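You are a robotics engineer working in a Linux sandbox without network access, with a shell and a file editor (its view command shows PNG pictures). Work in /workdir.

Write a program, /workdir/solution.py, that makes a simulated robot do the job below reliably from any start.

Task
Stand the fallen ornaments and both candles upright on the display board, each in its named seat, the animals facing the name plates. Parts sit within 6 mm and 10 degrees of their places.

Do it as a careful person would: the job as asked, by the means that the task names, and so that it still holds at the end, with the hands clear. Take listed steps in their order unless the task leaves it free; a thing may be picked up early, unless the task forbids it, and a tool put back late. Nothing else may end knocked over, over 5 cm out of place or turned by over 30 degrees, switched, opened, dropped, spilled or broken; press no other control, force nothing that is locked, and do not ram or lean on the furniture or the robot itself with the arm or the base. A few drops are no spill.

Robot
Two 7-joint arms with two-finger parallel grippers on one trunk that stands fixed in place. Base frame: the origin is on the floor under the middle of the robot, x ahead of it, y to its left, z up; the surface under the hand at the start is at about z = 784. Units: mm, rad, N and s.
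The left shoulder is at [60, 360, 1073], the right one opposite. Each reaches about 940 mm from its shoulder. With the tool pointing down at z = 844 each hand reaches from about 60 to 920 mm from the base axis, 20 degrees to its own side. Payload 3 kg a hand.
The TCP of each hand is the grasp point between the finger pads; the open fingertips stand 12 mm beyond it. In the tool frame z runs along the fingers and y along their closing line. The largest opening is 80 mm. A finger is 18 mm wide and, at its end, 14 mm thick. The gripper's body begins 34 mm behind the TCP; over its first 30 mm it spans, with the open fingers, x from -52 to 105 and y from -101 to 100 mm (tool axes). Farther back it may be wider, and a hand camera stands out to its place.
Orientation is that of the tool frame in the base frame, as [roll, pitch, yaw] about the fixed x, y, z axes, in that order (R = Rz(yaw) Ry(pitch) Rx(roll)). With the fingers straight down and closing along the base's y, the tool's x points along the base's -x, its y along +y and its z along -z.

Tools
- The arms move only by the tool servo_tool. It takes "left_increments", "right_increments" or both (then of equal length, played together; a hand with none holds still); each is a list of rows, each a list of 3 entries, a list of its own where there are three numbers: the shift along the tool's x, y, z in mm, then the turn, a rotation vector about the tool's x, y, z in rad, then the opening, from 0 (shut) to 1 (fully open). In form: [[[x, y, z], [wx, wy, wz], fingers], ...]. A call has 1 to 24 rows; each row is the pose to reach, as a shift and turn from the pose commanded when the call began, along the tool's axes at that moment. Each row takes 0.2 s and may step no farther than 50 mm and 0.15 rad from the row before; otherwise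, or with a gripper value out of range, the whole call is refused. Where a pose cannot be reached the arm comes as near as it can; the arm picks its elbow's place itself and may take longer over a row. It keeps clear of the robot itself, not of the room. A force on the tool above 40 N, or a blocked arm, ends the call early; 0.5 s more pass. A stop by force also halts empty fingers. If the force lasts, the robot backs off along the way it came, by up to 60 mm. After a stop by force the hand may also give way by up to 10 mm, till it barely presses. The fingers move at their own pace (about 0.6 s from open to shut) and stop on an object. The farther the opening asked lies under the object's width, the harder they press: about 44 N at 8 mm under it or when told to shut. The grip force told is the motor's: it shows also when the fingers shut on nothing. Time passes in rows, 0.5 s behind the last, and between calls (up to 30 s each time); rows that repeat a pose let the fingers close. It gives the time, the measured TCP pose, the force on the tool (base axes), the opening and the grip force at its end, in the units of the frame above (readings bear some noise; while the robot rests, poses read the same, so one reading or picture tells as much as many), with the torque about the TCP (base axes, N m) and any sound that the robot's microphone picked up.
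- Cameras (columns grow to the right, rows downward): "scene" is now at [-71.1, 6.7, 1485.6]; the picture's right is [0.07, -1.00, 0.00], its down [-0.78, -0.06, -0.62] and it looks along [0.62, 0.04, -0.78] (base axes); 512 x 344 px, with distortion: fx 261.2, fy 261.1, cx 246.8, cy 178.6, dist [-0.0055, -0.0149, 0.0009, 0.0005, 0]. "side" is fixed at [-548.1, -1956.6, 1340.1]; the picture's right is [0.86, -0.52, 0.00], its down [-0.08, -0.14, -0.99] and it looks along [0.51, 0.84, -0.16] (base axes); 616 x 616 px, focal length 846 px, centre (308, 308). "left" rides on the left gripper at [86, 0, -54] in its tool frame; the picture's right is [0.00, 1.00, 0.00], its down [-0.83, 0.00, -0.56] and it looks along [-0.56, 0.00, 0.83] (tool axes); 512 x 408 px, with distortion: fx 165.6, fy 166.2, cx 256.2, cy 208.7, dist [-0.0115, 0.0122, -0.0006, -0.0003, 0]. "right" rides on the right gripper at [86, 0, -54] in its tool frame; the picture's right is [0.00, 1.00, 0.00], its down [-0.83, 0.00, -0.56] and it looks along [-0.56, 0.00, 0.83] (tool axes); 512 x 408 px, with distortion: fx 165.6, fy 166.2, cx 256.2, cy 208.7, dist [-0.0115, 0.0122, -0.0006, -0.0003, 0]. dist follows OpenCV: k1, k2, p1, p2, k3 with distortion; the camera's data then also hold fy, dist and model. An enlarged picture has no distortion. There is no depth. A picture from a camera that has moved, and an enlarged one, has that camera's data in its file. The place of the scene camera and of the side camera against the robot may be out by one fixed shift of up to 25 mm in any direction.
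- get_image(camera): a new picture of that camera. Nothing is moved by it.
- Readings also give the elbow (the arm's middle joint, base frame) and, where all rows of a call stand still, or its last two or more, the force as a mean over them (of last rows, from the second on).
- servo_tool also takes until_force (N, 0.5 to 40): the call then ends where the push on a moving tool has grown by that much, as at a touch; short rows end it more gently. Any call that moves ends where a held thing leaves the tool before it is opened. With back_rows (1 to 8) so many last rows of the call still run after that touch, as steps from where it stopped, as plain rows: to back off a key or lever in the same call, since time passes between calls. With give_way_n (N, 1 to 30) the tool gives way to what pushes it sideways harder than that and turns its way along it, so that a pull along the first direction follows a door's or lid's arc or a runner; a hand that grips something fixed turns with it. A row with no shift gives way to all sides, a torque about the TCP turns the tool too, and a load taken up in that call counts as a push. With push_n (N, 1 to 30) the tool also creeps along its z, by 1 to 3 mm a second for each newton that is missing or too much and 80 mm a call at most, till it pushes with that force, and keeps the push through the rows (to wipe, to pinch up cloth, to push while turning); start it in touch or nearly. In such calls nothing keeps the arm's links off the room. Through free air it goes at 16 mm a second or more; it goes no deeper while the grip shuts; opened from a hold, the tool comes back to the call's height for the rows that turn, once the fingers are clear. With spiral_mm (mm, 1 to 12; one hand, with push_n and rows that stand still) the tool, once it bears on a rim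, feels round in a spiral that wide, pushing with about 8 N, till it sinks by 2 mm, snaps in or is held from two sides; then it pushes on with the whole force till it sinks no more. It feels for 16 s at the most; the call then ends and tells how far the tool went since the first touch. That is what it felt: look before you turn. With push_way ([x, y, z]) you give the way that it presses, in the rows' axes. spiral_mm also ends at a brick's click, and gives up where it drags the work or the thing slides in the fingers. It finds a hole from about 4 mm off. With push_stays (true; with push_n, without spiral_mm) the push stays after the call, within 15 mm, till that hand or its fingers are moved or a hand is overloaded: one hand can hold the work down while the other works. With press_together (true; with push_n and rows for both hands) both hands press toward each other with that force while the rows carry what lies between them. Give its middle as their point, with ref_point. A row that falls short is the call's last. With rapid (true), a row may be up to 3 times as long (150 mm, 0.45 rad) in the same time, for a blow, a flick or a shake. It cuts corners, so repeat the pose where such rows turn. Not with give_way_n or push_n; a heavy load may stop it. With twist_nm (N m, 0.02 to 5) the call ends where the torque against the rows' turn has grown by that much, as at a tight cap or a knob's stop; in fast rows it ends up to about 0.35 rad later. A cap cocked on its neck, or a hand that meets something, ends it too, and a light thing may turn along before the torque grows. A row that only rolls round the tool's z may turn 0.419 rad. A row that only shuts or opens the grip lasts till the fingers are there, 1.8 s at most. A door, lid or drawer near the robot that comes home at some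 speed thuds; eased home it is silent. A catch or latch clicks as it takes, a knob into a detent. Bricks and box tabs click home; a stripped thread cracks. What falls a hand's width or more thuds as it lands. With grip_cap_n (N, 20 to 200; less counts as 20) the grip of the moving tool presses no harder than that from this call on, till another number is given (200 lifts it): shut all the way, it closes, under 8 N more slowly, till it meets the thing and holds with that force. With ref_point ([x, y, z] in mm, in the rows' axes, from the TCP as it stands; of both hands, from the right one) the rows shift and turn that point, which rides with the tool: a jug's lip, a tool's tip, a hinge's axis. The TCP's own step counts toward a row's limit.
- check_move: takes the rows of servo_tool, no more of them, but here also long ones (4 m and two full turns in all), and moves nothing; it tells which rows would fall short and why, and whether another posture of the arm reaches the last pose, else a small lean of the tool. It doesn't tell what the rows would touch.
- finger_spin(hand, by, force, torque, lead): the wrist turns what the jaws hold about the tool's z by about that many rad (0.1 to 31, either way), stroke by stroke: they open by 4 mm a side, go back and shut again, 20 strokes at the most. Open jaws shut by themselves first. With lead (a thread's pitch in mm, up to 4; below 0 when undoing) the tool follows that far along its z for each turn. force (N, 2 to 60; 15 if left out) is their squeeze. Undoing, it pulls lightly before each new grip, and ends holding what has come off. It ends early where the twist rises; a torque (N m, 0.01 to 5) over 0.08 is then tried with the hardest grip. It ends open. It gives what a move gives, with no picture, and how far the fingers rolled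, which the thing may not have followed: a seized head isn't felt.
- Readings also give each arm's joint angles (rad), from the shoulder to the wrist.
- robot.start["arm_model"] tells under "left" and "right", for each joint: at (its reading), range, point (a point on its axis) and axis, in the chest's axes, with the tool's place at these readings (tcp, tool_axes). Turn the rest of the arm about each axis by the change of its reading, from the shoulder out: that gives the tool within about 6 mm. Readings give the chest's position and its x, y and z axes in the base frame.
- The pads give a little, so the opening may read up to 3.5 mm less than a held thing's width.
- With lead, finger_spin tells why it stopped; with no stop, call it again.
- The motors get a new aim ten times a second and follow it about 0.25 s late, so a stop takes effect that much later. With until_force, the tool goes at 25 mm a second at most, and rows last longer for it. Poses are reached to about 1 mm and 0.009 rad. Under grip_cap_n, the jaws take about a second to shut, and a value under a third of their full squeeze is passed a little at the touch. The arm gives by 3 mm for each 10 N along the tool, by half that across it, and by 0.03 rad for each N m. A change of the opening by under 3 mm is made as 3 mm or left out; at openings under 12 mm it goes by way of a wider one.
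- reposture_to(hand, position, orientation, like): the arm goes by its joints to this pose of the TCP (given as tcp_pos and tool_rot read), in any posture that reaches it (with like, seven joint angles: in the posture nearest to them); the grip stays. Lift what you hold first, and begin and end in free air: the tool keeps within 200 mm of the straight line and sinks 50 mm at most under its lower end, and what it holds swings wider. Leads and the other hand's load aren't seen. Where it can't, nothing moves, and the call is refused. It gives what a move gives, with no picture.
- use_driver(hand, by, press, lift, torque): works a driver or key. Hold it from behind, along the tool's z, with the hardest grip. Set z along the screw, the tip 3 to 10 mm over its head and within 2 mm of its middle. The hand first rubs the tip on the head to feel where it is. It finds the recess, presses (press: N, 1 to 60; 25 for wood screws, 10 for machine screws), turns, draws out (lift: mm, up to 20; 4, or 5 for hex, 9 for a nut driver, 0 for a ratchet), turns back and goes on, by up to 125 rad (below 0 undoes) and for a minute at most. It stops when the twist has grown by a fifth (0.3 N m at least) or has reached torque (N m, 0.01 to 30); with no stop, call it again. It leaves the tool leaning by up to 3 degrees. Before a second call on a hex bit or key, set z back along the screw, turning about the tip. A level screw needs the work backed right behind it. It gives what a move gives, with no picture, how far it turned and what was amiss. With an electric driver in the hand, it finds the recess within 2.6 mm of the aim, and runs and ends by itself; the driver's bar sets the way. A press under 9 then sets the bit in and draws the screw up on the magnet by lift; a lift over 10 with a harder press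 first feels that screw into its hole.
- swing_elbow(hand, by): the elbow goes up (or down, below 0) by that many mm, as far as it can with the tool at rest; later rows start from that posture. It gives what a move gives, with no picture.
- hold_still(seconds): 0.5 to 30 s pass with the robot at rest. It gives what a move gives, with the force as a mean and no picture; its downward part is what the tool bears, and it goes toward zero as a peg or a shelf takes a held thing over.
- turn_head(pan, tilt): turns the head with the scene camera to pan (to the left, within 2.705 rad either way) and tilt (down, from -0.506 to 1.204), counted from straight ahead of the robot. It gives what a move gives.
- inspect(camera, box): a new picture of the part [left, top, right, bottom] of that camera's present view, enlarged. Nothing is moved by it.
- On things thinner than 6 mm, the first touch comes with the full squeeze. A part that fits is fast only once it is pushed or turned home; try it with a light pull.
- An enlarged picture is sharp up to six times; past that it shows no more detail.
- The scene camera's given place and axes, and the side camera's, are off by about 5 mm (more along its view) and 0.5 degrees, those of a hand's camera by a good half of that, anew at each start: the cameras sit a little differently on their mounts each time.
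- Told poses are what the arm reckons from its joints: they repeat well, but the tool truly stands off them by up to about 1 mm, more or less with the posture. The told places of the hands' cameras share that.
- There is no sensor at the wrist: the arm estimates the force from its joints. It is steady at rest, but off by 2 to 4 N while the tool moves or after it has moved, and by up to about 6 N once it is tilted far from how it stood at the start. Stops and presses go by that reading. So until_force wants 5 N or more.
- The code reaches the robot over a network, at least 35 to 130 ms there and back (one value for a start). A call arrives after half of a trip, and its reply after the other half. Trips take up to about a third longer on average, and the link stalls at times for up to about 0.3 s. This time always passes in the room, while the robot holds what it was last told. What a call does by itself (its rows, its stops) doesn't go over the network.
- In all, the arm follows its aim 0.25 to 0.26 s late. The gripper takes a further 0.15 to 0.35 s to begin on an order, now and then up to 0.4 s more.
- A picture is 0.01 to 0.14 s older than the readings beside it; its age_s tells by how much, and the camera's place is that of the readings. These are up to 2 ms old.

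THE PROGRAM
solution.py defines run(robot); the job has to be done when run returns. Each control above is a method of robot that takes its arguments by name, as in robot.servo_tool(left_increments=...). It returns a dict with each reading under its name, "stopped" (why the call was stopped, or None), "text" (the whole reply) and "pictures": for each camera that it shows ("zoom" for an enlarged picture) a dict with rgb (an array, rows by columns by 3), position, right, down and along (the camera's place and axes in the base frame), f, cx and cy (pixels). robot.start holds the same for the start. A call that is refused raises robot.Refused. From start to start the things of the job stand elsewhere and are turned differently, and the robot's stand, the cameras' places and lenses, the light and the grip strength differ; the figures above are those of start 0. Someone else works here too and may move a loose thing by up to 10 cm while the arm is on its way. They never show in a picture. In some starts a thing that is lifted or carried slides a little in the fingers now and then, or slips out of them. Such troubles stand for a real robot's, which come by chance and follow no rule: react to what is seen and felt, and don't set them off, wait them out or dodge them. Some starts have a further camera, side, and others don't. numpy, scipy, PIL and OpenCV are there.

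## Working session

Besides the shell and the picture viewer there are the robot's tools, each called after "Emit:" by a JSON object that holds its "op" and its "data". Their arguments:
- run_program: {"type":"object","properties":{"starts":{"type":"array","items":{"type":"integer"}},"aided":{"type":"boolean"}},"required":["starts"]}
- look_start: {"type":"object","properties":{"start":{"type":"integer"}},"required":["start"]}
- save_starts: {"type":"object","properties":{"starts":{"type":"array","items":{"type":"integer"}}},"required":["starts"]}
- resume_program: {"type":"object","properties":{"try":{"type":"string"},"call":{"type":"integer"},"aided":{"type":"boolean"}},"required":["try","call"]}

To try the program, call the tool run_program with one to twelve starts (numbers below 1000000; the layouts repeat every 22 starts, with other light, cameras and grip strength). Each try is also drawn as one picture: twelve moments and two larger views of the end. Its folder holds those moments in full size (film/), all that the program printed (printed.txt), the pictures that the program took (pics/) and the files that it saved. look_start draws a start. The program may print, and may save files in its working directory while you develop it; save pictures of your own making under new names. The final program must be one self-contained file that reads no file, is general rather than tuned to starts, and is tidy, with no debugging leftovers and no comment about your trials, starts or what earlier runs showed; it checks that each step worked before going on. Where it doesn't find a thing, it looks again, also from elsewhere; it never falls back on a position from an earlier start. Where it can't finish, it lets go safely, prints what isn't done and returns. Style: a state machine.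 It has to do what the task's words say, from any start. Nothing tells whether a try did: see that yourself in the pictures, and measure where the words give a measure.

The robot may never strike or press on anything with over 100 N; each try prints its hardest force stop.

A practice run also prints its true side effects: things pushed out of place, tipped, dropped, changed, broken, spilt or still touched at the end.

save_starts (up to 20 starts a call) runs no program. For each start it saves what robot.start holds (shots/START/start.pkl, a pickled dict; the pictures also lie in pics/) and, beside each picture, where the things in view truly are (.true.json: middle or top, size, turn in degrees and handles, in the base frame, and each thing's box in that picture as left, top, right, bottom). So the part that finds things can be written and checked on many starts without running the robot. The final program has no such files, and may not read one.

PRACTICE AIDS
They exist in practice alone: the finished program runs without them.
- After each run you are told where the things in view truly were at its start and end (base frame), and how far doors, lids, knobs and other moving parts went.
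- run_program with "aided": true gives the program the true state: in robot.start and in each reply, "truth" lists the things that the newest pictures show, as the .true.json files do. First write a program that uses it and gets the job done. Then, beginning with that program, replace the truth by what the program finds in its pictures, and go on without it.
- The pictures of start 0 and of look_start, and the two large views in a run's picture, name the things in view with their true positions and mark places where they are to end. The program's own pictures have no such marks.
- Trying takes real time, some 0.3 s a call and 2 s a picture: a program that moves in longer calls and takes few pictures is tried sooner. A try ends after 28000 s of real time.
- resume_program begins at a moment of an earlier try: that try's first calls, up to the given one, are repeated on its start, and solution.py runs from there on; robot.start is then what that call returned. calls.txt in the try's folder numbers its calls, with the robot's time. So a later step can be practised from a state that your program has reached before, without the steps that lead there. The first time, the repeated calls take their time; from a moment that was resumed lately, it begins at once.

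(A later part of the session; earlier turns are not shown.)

View /workdir/viz/m.png

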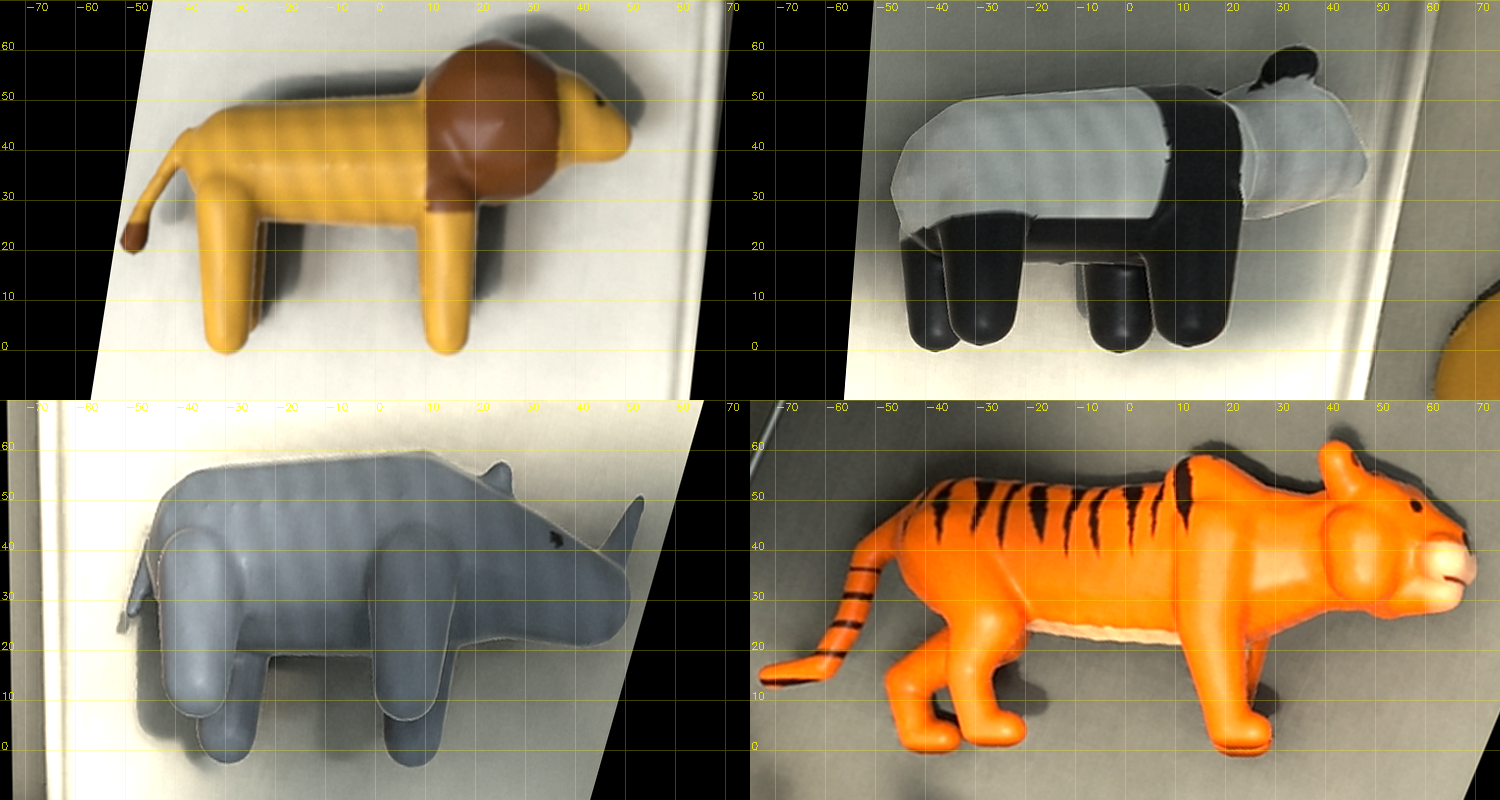

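```bash
cd /workdir; cat > tools/shapes0.py <<'E'
# draft shapes: part = (colour, mirrored, [spheres]); 'round' parts are bodies of revolution, 'square' parts have four corners
SH={
'lion':[('ochre',0,[(-28,0,37.5,11.5),(10,0,38.5,13),(-35,0,40,4)]),('brown',0,[(23.5,0,45.5,15.5)]),('ochre',0,[(36,0,47,9),(46,0,42,4.7)]),
        ('ochre',1,[(-30,10,29,6),(-29,10,4.3,4.3)]),('ochre',1,[(14,10,30,6),(14,10,4.3,4.3)]),('ochre',0,[(-37,0,42,2.2),(-48,0,22,2.2)])],
'panda':[('white',0,[(-28,0,35,15),(-6,0,35.5,16)]),('black',0,[(7,0,35,17)]),('white',0,[(30,0,41,12.5),(39,0,38,6),(24,0,40,11)]),('black',1,[(29,8.5,53,3.8)]),
        ('black',1,[(-33,10,24,7.5),(-33,10,6.3,6.3)]),('black',1,[(6,10,28,8),(6,10,6.3,6.3)]),('black',0,[(-24,0,28,10),(0,0,28,10)])],
'rhino':[('slate',0,[(-30,0,37,17),(7,0,37.5,18.5)]),('slate',0,[(20,0,37,14),(41,0,29,9)]),('slate',0,[(44,0,35,3),(51,0,49,1)]),('slate',1,[(24,7,51,2.5)]),
        ('slate',1,[(-33,11,31,8.5),(-33,11,6,6)]),('slate',1,[(7,11,31,8.5),(7,11,6,6)]),('slate',0,[(-45,0,42,1.5),(-49,0,28,1.5)])],
'tiger':[('orange',0,[(-32,0,41,12),(10,0,37,14)]),('orange',1,[(14,6,50,7),(15,9,33,7)]),('orange',0,[(25,0,38,13),(42,0,40,11.5)]),('orange',0,[(49,0,41,13.5),(62,0,35,6)]),('orange',1,[(41,12,57,3.5),(44,8,50,4)]),
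        ('orange',1,[(15,9,33,6.5),(20,9,5,4.5)]),('orange',1,[(20,9,4.2,4.2),(25,9,3.3,3.3)]),
        ('orange',0,[(-34,8,38,10),(-27,10,21,6)]),('orange',0,[(-27,10,21,5),(-34,10,14,4),(-33,10,4,4)]),('orange',0,[(-33,10,4,4),(-27,10,3.3,3.3)]),
        ('orange',0,[(-34,-8,38,10),(-30,-10,22,6)]),('orange',0,[(-30,-10,22,5),(-40,-10,14,4),(-38,-10,4,4)]),('orange',0,[(-38,-10,4,4),(-32,-10,3.3,3.3)]),
        ('orange',0,[(-44,0,45,3),(-51,0,38,3)]),('orange',0,[(-51,0,38,3),(-57,0,18,2.6)]),('orange',0,[(-57,0,18,2.6),(-68,0,14,2)])],
'candle':[('gold',2,[(22.5,0,2,2),(24.5,0,61,1)])],
'spray':[('green',3,[(15,0,3,3),(15,0,32,3)]),('white',3,[(15,0,32,3),(15,0,87,3)]),('grey',2,[(9,0,88,1),(9,0,106,2)])],
'pot':[('chalk',3,[(25,0,3,3),(36,0,85,3)])],
}
E
cat > tools/fitlib.py <<'E'
import sys; sys.path.insert(0,'/workdir/tools')
from cam import *
from scipy import ndimage as ndi
from scipy.optimize import least_squares
def expand(spec):
    """-> spheres (n,4), part index, colours, and linear map from the free parameters"""
    S=[];I=[];C=[];M=[];k=0
    for col,mode,sp in spec:
        if mode<2: groups=[[np.diag([1,s,1,1.])] for s in ((1,-1) if mode else (1,))]
        elif mode==2: groups=[[np.array([[math.cos(a),0,0,0],[math.sin(a),0,0,0],[0,0,1,0],[0,0,0,1]]) for a in np.arange(32)*np.pi/16]]
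        else: groups=[[np.array([[a,0,0,0],[b,0,0,0],[0,0,1,0],[0,0,0,1.]]) for a in(-1,1) for b in(-1,1)]]
        for g in groups:
            for A in g:
                for j,s in enumerate(sp): S.append(A@np.array(s,float)); I.append(len(C)); M.append((k+j,A))
            C.append(col)
        k+=len(sp)
    L=np.zeros((len(S),4,4*k))
    for i,(j,A) in enumerate(M): L[i,:,4*j:4*j+4]=A
    return np.array(S),np.array(I),C,L
ANG=np.arange(64)*np.pi/32; DIRS=np.c_[np.cos(ANG),np.sin(ANG)]
def support(c,r):
    a=c[:,:2]@DIRS.T; z=c[:,2:3]; r=r[:,None]
    return (a*z+r*np.sqrt(np.maximum(a*a+z*z-r*r,0)))/(z*z-r*r)
def outline(S,I,Tc,step=2.0,hide=()):
    """Tc: body->camera. returns xy (normalised), 2d normal, plane normal m (camera), spheres a,b, weight t, part"""
    c=apply(Tc,S[:,:3]); rho=support(c,S[:,3]); out=[]; hull=[]
    for p in range(I.max()+1):
        idx=np.flatnonzero(I==p); j=idx[rho[idx].argmax(0)]; h=rho[j,np.arange(64)]; hull.append(h)
        m=np.c_[DIRS,-h]/np.sqrt(1+h*h)[:,None]; P=c[j]+m*S[j,3:]; xy=P[:,:2]/P[:,2:]
        d=np.roll(xy,-1,0)-xy; L=np.linalg.norm(d,axis=1)*P[:,2]; cum=np.r_[0,np.cumsum(L)]
        s=np.arange(step/2,cum[-1],step); k=np.searchsorted(cum,s)-1; t=(s-cum[k])/L[k]; k2=(k+1)%64
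        Q=P[k]*(1-t[:,None])+P[k2]*t[:,None]; n=np.c_[d[k,1],-d[k,0]]; n/=np.linalg.norm(n,axis=1)[:,None]
        out.append(np.c_[Q,n,j[k],j[k2],t,np.full(len(t),p)])
    o=np.vstack(out); xy=o[:,:2]/o[:,2:3]; dd=((xy@DIRS.T)[:,None]-np.array(hull)[None]).max(2)*o[:,2:3]
    dd[np.arange(len(o)),o[:,8].astype(int)]=9; keep=dd.min(1)>-0.05
    for H in hide:
        if H[:,2].min()>8: keep&=((xy@DIRS.T)-support(H,np.full(len(H),1.5)).max(0)).max(1)>0
    return o[keep]
def feat(p):
    if 'feat' not in p:
        l=np.log(cv2.GaussianBlur(p['rgb'].astype(np.float32),(0,0),0.8)+12)
        p['feat']=np.dstack([l.mean(2),2.5*(l[...,0]-l[...,1]),2*(l[...,2]-l[...,1])])
    return p['feat']
def fingers(p):
    out=[]; Ci=inv(camT(p))
    for T,w in ((p['TL'],p['wl']),(p['TR'],p['wr'])):
        for s in(-1,1):
            for box in ([(9,0,-6),(9,0,12),(9,14,12),(10,14,-6)],[(10,8,-4),(10,14,-4),(12,26,-22),(12,8,-22),(12,26,-36),(12,8,-36)]):
                out.append(apply(Ci@T,[(a*x,s*(w/2+y),z) for x,y,z in box for a in(-1,1)]))
        B=apply(Ci@T,[(a*24,b*101,z) for a in(-1,1) for b in(-1,1) for z in(-34,-40 if np.linalg.norm(T[:3,3]-p['position'])<110 else -110)]); out.append(B)
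    return out
def search(p,o,rng):
    xy=o[:,:2]/o[:,2:3]; n=o[:,3:5]; z=o[:,2]; s=np.arange(-rng-1,rng+1.01,.2)
    uv=(xy[:,None]+n[:,None]*(s[None,:,None]/z[:,None,None]))*p['f']+[p['cx']-.5,p['cy']-.5]
    F=cv2.remap(feat(p),uv[...,0].astype(np.float32),uv[...,1].astype(np.float32),cv2.INTER_LINEAR)
    G=np.linalg.norm(ndi.gaussian_filter1d(F,2,axis=1,order=1),axis=2)*5; j=(G*np.exp(-.5*(s/rng)**2))[:,5:-5].argmax(1)+5; r=np.arange(len(o))
    a,b,c=G[r,j-1],G[r,j],G[r,j+1]; off=s[j]+np.clip(.5*(a-c)/np.minimum(a-2*b+c,-1e-9),-1,1)*.2
    H,W=p['rgb'].shape[:2]; ok=(uv.min((1,2))>1)&(uv[...,0].max(1)<W-2)&(uv[...,1].max(1)<H-2)
    return off,np.minimum(b/.15,1)*ok*(abs(off)<rng-.05)
def refine(spec,groups,ranges=(4,3,3,2,2,1.5,1.5,1.2,1.2),shape=True,prior=.6,free=None):
    """groups: list of dict(T=pose, views=[...], w=6 prior weights)"""
    S0,I,C,L=expand(spec); n=L.shape[2]; x=np.zeros(n)
    fixed=np.zeros(n); k=0
    for col,mode,sp in spec:
        for s in sp:
            if s[1]==0 and (free is None): fixed[k+1]=100
            if mode>=2: fixed[k+1]=100
            k+=4
    for g in groups: g.setdefault('T0',g['T'].copy())
    for it,rng in enumerate(ranges):
        S=S0+L@x; A=[];B=[];N=n+6*len(groups); stats=[]
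        for gi,g in enumerate(groups):
            for p in g['views']:
                Tc=inv(camT(p))@g['T']; o=outline(S,I,Tc,1.5,fingers(p))
                if len(o)<5: continue
                off,w=search(p,o,rng); h=(o[:,:2]/o[:,2:3]*o[:,3:5]).sum(1); k=np.sqrt(1+h*h)
                m=np.c_[o[:,3:5],-h]/k[:,None]@Tc[:3,:3]; Q=apply(inv(Tc),o[:,:3]); res=off/k
                J=np.zeros((len(o),N)); J[:,n+6*gi:n+6*gi+6]=np.c_[m,np.cross(Q,m)/50]
                if shape and it>=2:
                    m4=np.c_[m,np.ones(len(m))]; t=o[:,7:8]
                    J[:,:n]=(1-t)*np.einsum('ni,nij->nj',m4,L[o[:,5].astype(int)])+t*np.einsum('ni,nij->nj',m4,L[o[:,6].astype(int)])
                w=np.sqrt(w/(1+(res/(.35*rng))**2)); A.append(J*w[:,None]); B.append(res*w); stats.append(np.median(abs(res[w>0])) if (w>0).any() else -1)
            e=inv(g['T'])@g['T0']; J=np.zeros((6,N)); w=np.array(g.get('w',[.5]*6),float); J[:,n+6*gi:n+6*gi+6]=np.diag(w); A.append(J); B.append(w*np.r_[e[:3,3],rotvec(e[:3,:3])*50])
        J=np.zeros((n,N)); J[:,:n]=np.diag(prior+fixed); A.append(J); B.append(-x*(prior+fixed))
        d=np.linalg.lstsq(np.vstack(A),np.concatenate(B),rcond=None)[0]; x+=d[:n]
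        for gi,g in enumerate(groups): e=d[n+6*gi:n+6*gi+6]; g['T']=g['T']@pose(rot(e[3:]/50),e[:3])
    out=[];k=0
    for col,mode,sp in spec:
        out.append((col,mode,[tuple(round(float(v),1) for v in np.array(s)+x[k+4*j:k+4*j+4]) for j,s in enumerate(sp)])); k+=4*len(sp)
    return out,np.round(stats,2)
def overlay(spec,T,p,size=300):
    S,I,C,L=expand(spec); o=outline(S,I,inv(camT(p))@T,1.5,fingers(p)); uv=o[:,:2]/o[:,2:3]*p['f']+[p['cx']-.5,p['cy']-.5]
    if not len(uv): return np.zeros((size,size,3),np.uint8)
    c=(uv.min(0)+uv.max(0))/2; k=size/(np.ptp(uv,axis=0).max()*1.2); M=np.array([[k,0,size/2-k*c[0]],[0,k,size/2-k*c[1]]])
    im=cv2.warpAffine(p['rgb'][:,:,::-1].copy(),M,(size,size),flags=cv2.INTER_CUBIC); im=cv2.convertScaleAbs(im,alpha=110/max(im.mean(),40))
    for u in uv@M[:,:2].T+M[:,2]: cv2.circle(im,tuple((u*8).astype(int)),5,(255,0,255),-1,cv2.LINE_AA,3)
    return im
E
cat > /tmp/a.py <<'E'
import sys,json; sys.path.insert(0,'tools')
from fitlib import *
from shapes0 import SH
a=load('006_start0');b=load('007_start0')
ims=[];new={};P={}
def T(c,yaw,roll,H): R=rot([0,0,yaw*D])@rot([roll*D,0,0]); return pose(R,np.array(c)-R[:,2]*H/2)
Rp=rot([0,0,-14*D])@rot([0,84*D,0])
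for n,gs in (('lion',[(a[14:17],T([674,228,803],7,-85,62))]),('panda',[(a[20:22]+[a[0]],T([678,1,807],-1,-103,57))]),('rhino',[(a[22:25],T([680,-116,809],-170,-119,55))]),('tiger',[([b[0],b[3],b[7],b[10]],T([858,-136,801],158,87,60))]),
   ('spray',[(a[17:20],T([678,117,806],-84,-90,108))]),('candle',[([b[6],b[13]],T([795,-38,815],0,0,62)),([b[6],b[13]],T([834,128,809],-79,-89,62))]),
   ('pot',[([b[1],b[8],b[11],b[15],a[0],a[4]],pose(Rp,[622,-258,812]))])):
    G=[dict(T=t,views=v,w=[.5,.5,.5,.5,.5,.5] if n!='pot' else [.1]*6) for v,t in gs]
    if n=='pot': refine(SH[n],G,(12,12,10,8,8,6,6,5,4),shape=False)
    new[n],st=refine(SH[n],G,prior=1.0 if n!='pot' else .3); print(n,st,[(g['T'][:3,3],Rot.from_matrix(g['T'][:3,:3]).as_euler('xyz',degrees=True)) for g in G]); P[n]=[g['T'] for g in G]
    if n in('pot','candle','spray'): print(new[n])
    for g in G: ims+=[overlay(new[n],g['T'],p,260) for p in g['views'][:4]]
pickle.dump((new,P),open('tools/shapes1.pkl','wb'))
grid(ims,6,'viz/m.png')
E
python3 /tmp/a.py && echo ok
```

```text
lion [0.15 0.42 0.13] [(array([677.71, 197.75, 800.54]), array([-85.62,  -0.91,   6.9 ]))]
panda [0.2  0.29 0.55] [(array([677.07, -27.06, 813.86]), array([-104.77,   -1.7 ,   -0.79]))]
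rhino [0.18 0.15 0.18] [(array([676.83, -92.81, 822.16]), array([-119.31,   -6.03, -169.93]))]
tiger [0.34 0.37 0.36 0.37] [(array([ 847.26, -163.7 ,  799.68]), array([ 88.19,   0.32, 159.27]))]
spray [0.22 0.56 0.26] [(array([625.25, 111.3 , 804.62]), array([-89.38,   2.58, -83.66]))]
[('green', 3, [(15.7, 0.0, 4.0, 1.9), (15.0, -0.0, 32.0, 2.8)]), ('white', 3, [(15.0, 0.0, 32.0, 3.2), (14.9, 0.0, 86.7, 3.1)]), ('grey', 2, [(9.2, 0.0, 88.0, 1.2), (9.4, 0.0, 105.5, 2.1)])]
candle [0.31 0.32 0.2  0.19] [(array([794.57, -38.34, 784.36]), array([0.22, 1.34, 0.36])), (array([803.63, 121.83, 807.57]), array([-87.77,   0.32, -79.67]))]
[('gold', 2, [(22.3, -0.0, 2.3, 1.3), (25.2, -0.0, 60.8, 0.3)])]
pot [0.37 0.31 0.23 0.31 0.3  0.37] [(array([ 623.12, -248.27,  812.27]), array([ -3.  ,  84.3 , -17.72]))]
[('chalk', 3, [(22.9, 0.0, 2.2, 4.6), (34.2, 0.0, 85.7, 2.8)])]
ok
```

View /workdir/viz/m.png

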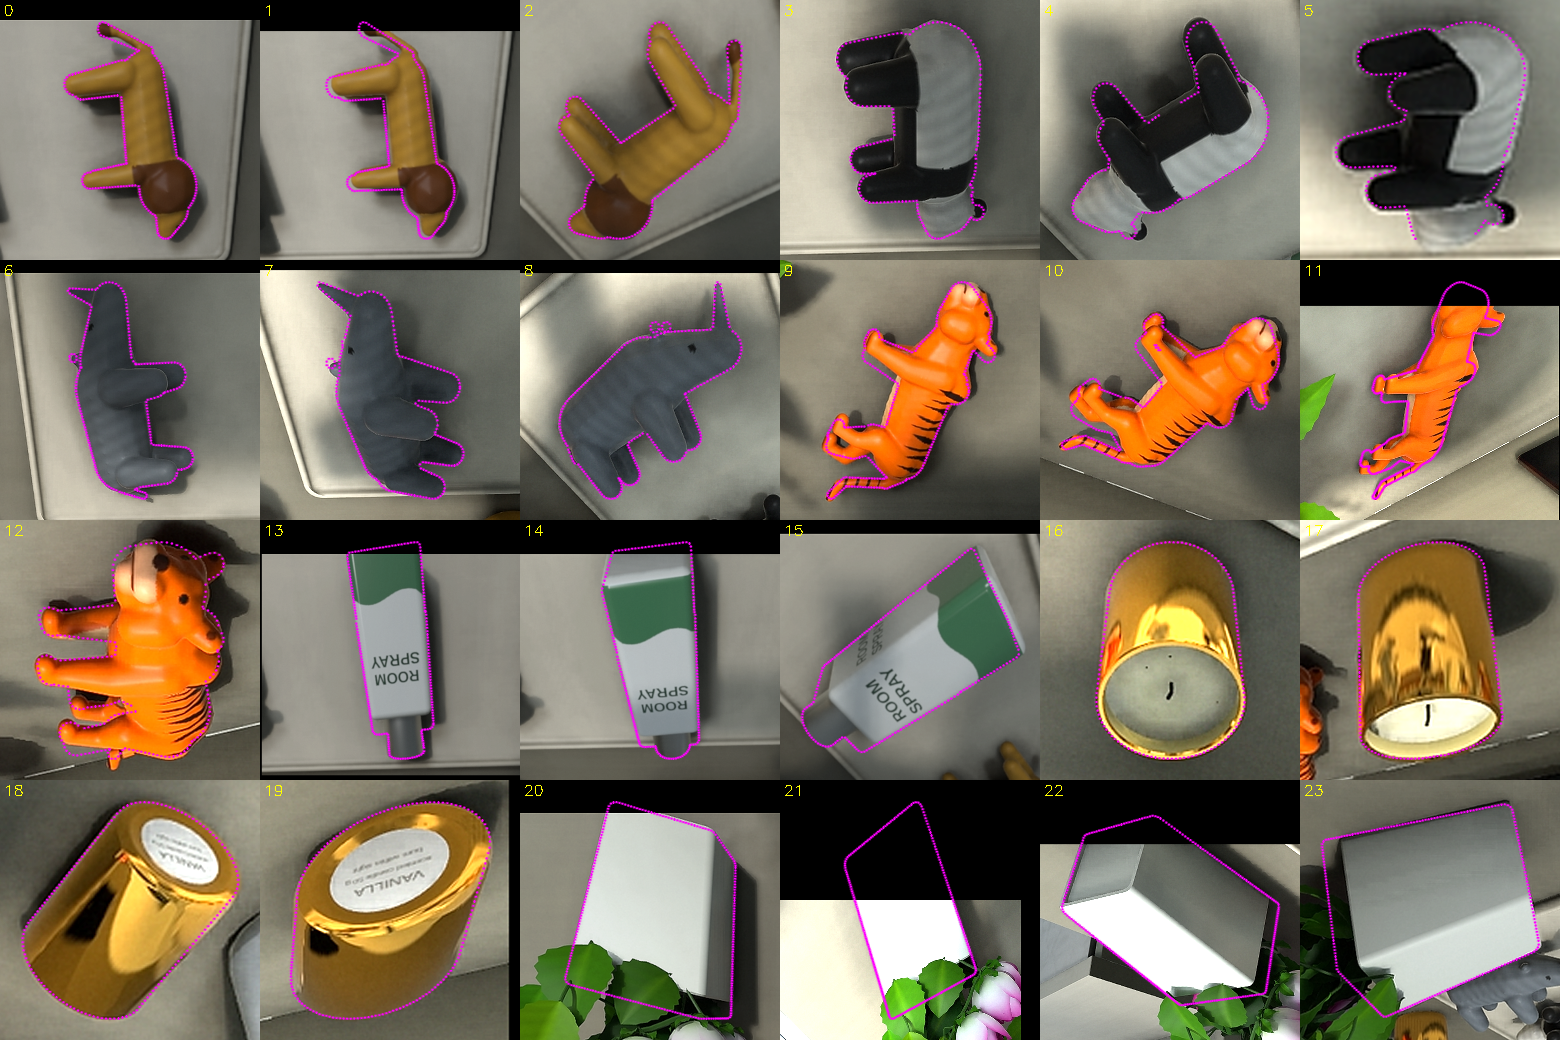

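```bash
cd /workdir; cat > /tmp/a.py <<'E'
import sys,json; sys.path.insert(0,'tools')
from fitlib import *
a=load('006_start0');b=load('007_start0')
new,P=pickle.load(open('tools/shapes1.pkl','rb'))
def pic(n):
    p=json.load(open(f'runs/004_start0/pics/{n}.json')); p['rgb']=cv2.imread(f'runs/004_start0/pics/{n}.png')[:,:,::-1]; return p
def tri(obs):
    A=0;B=0
    for p,u,v in obs:
        T=camT(p); d=unit(T[:3,:3]@[(u-p['cx'])/p['f'],(v-p['cy'])/p['f'],1]); M=np.eye(3)-np.outer(d,d); A=A+M;B=B+M@T[:3,3]
    return np.linalg.solve(A,B)
sc,sd,rz=pic('001_zoom'),pic('005_zoom'),pic('004_zoom')
print('dresser corner',tri([(sc,464,136),(sd,549,444),(rz,(808-717)/1.4,(1056-862)/1.4)]))
print('curtain hem',tri([(sd,(1556-717)/1.4,355/1.4),(pic('000_scene'),432,85)]))
def onz(p,u,v,z):
    T=camT(p); d=T[:3,:3]@[(u-p['cx'])/p['f'],(v-p['cy'])/p['f'],1]; return T[:3,3]+d*(z-T[2,3])/d[2]
print('edge',onz(rz,(953-717)/1.4,2,784),onz(rz,(986-717)/1.4,(1135-862)/1.4,784))
Tp=P['pot'][0]
g=np.stack(np.meshgrid(np.arange(-200,200,5),np.arange(-200,200,5),np.arange(60,350,5),indexing='ij'),-1).astype(float); W=apply(Tp,g.reshape(-1,3)); keep=W[:,2]>780; seen=np.zeros(len(W))
for p in [b[2],b[5],b[9],b[12],b[16],sc,sd,rz,pic('003_zoom')]:
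    l=np.log(p['rgb'].astype(np.float32)+8); m=((l[...,1]-np.maximum(l[...,0],l[...,2])>.16)|(np.minimum(l[...,0],l[...,2])-l[...,1]>.12)).astype(np.uint8)
    r=max(3,int(p['f']*(12 if 'cam' in p or p is rz else 22)/np.linalg.norm(np.array(p['position'])-[780,-320,870])))
    m=cv2.morphologyEx(m,cv2.MORPH_OPEN,np.ones((2,2),np.uint8)); m=cv2.morphologyEx(m,cv2.MORPH_CLOSE,cv2.getStructuringElement(2,(2*r+1,2*r+1)))
    if not('cam' in p or p is rz): m=cv2.dilate(m,cv2.getStructuringElement(2,(r,r)))
    uv=proj(p,W).astype(int); ins=(uv>=0).all(1)&(uv[:,0]<m.shape[1])&(uv[:,1]<m.shape[0]); seen+=ins
    keep[ins]&=m[uv[ins,1],uv[ins,0]]>0
V=(keep&(seen>=4)).reshape(g.shape[:3]); print(g[V].min(0),g[V].max(0))
ims=[];lab=[]
for k in range(2,58,4):
    im=np.dstack([cv2.resize(V[:,:,k:k+4].any(2).astype(np.uint8)*200,None,fx=3,fy=3,interpolation=0)]*3); ims.append(ruler(im,-200,-200,5/3,50)); lab.append(f'      z{60+5*k}')
grid(ims,7,'viz/m.png',labels=lab)
E
python3 /tmp/a.py && echo ok
```

```text
dresser corner [ 754.64 -521.75  773.74]
curtain hem [ 777.86 -567.94  975.94]
edge [ 570.67 -408.54  784.  ] [ 782.93 -407.88  784.  ]
[-150. -170.   70.] [ 65.  95. 345.]
ok
```

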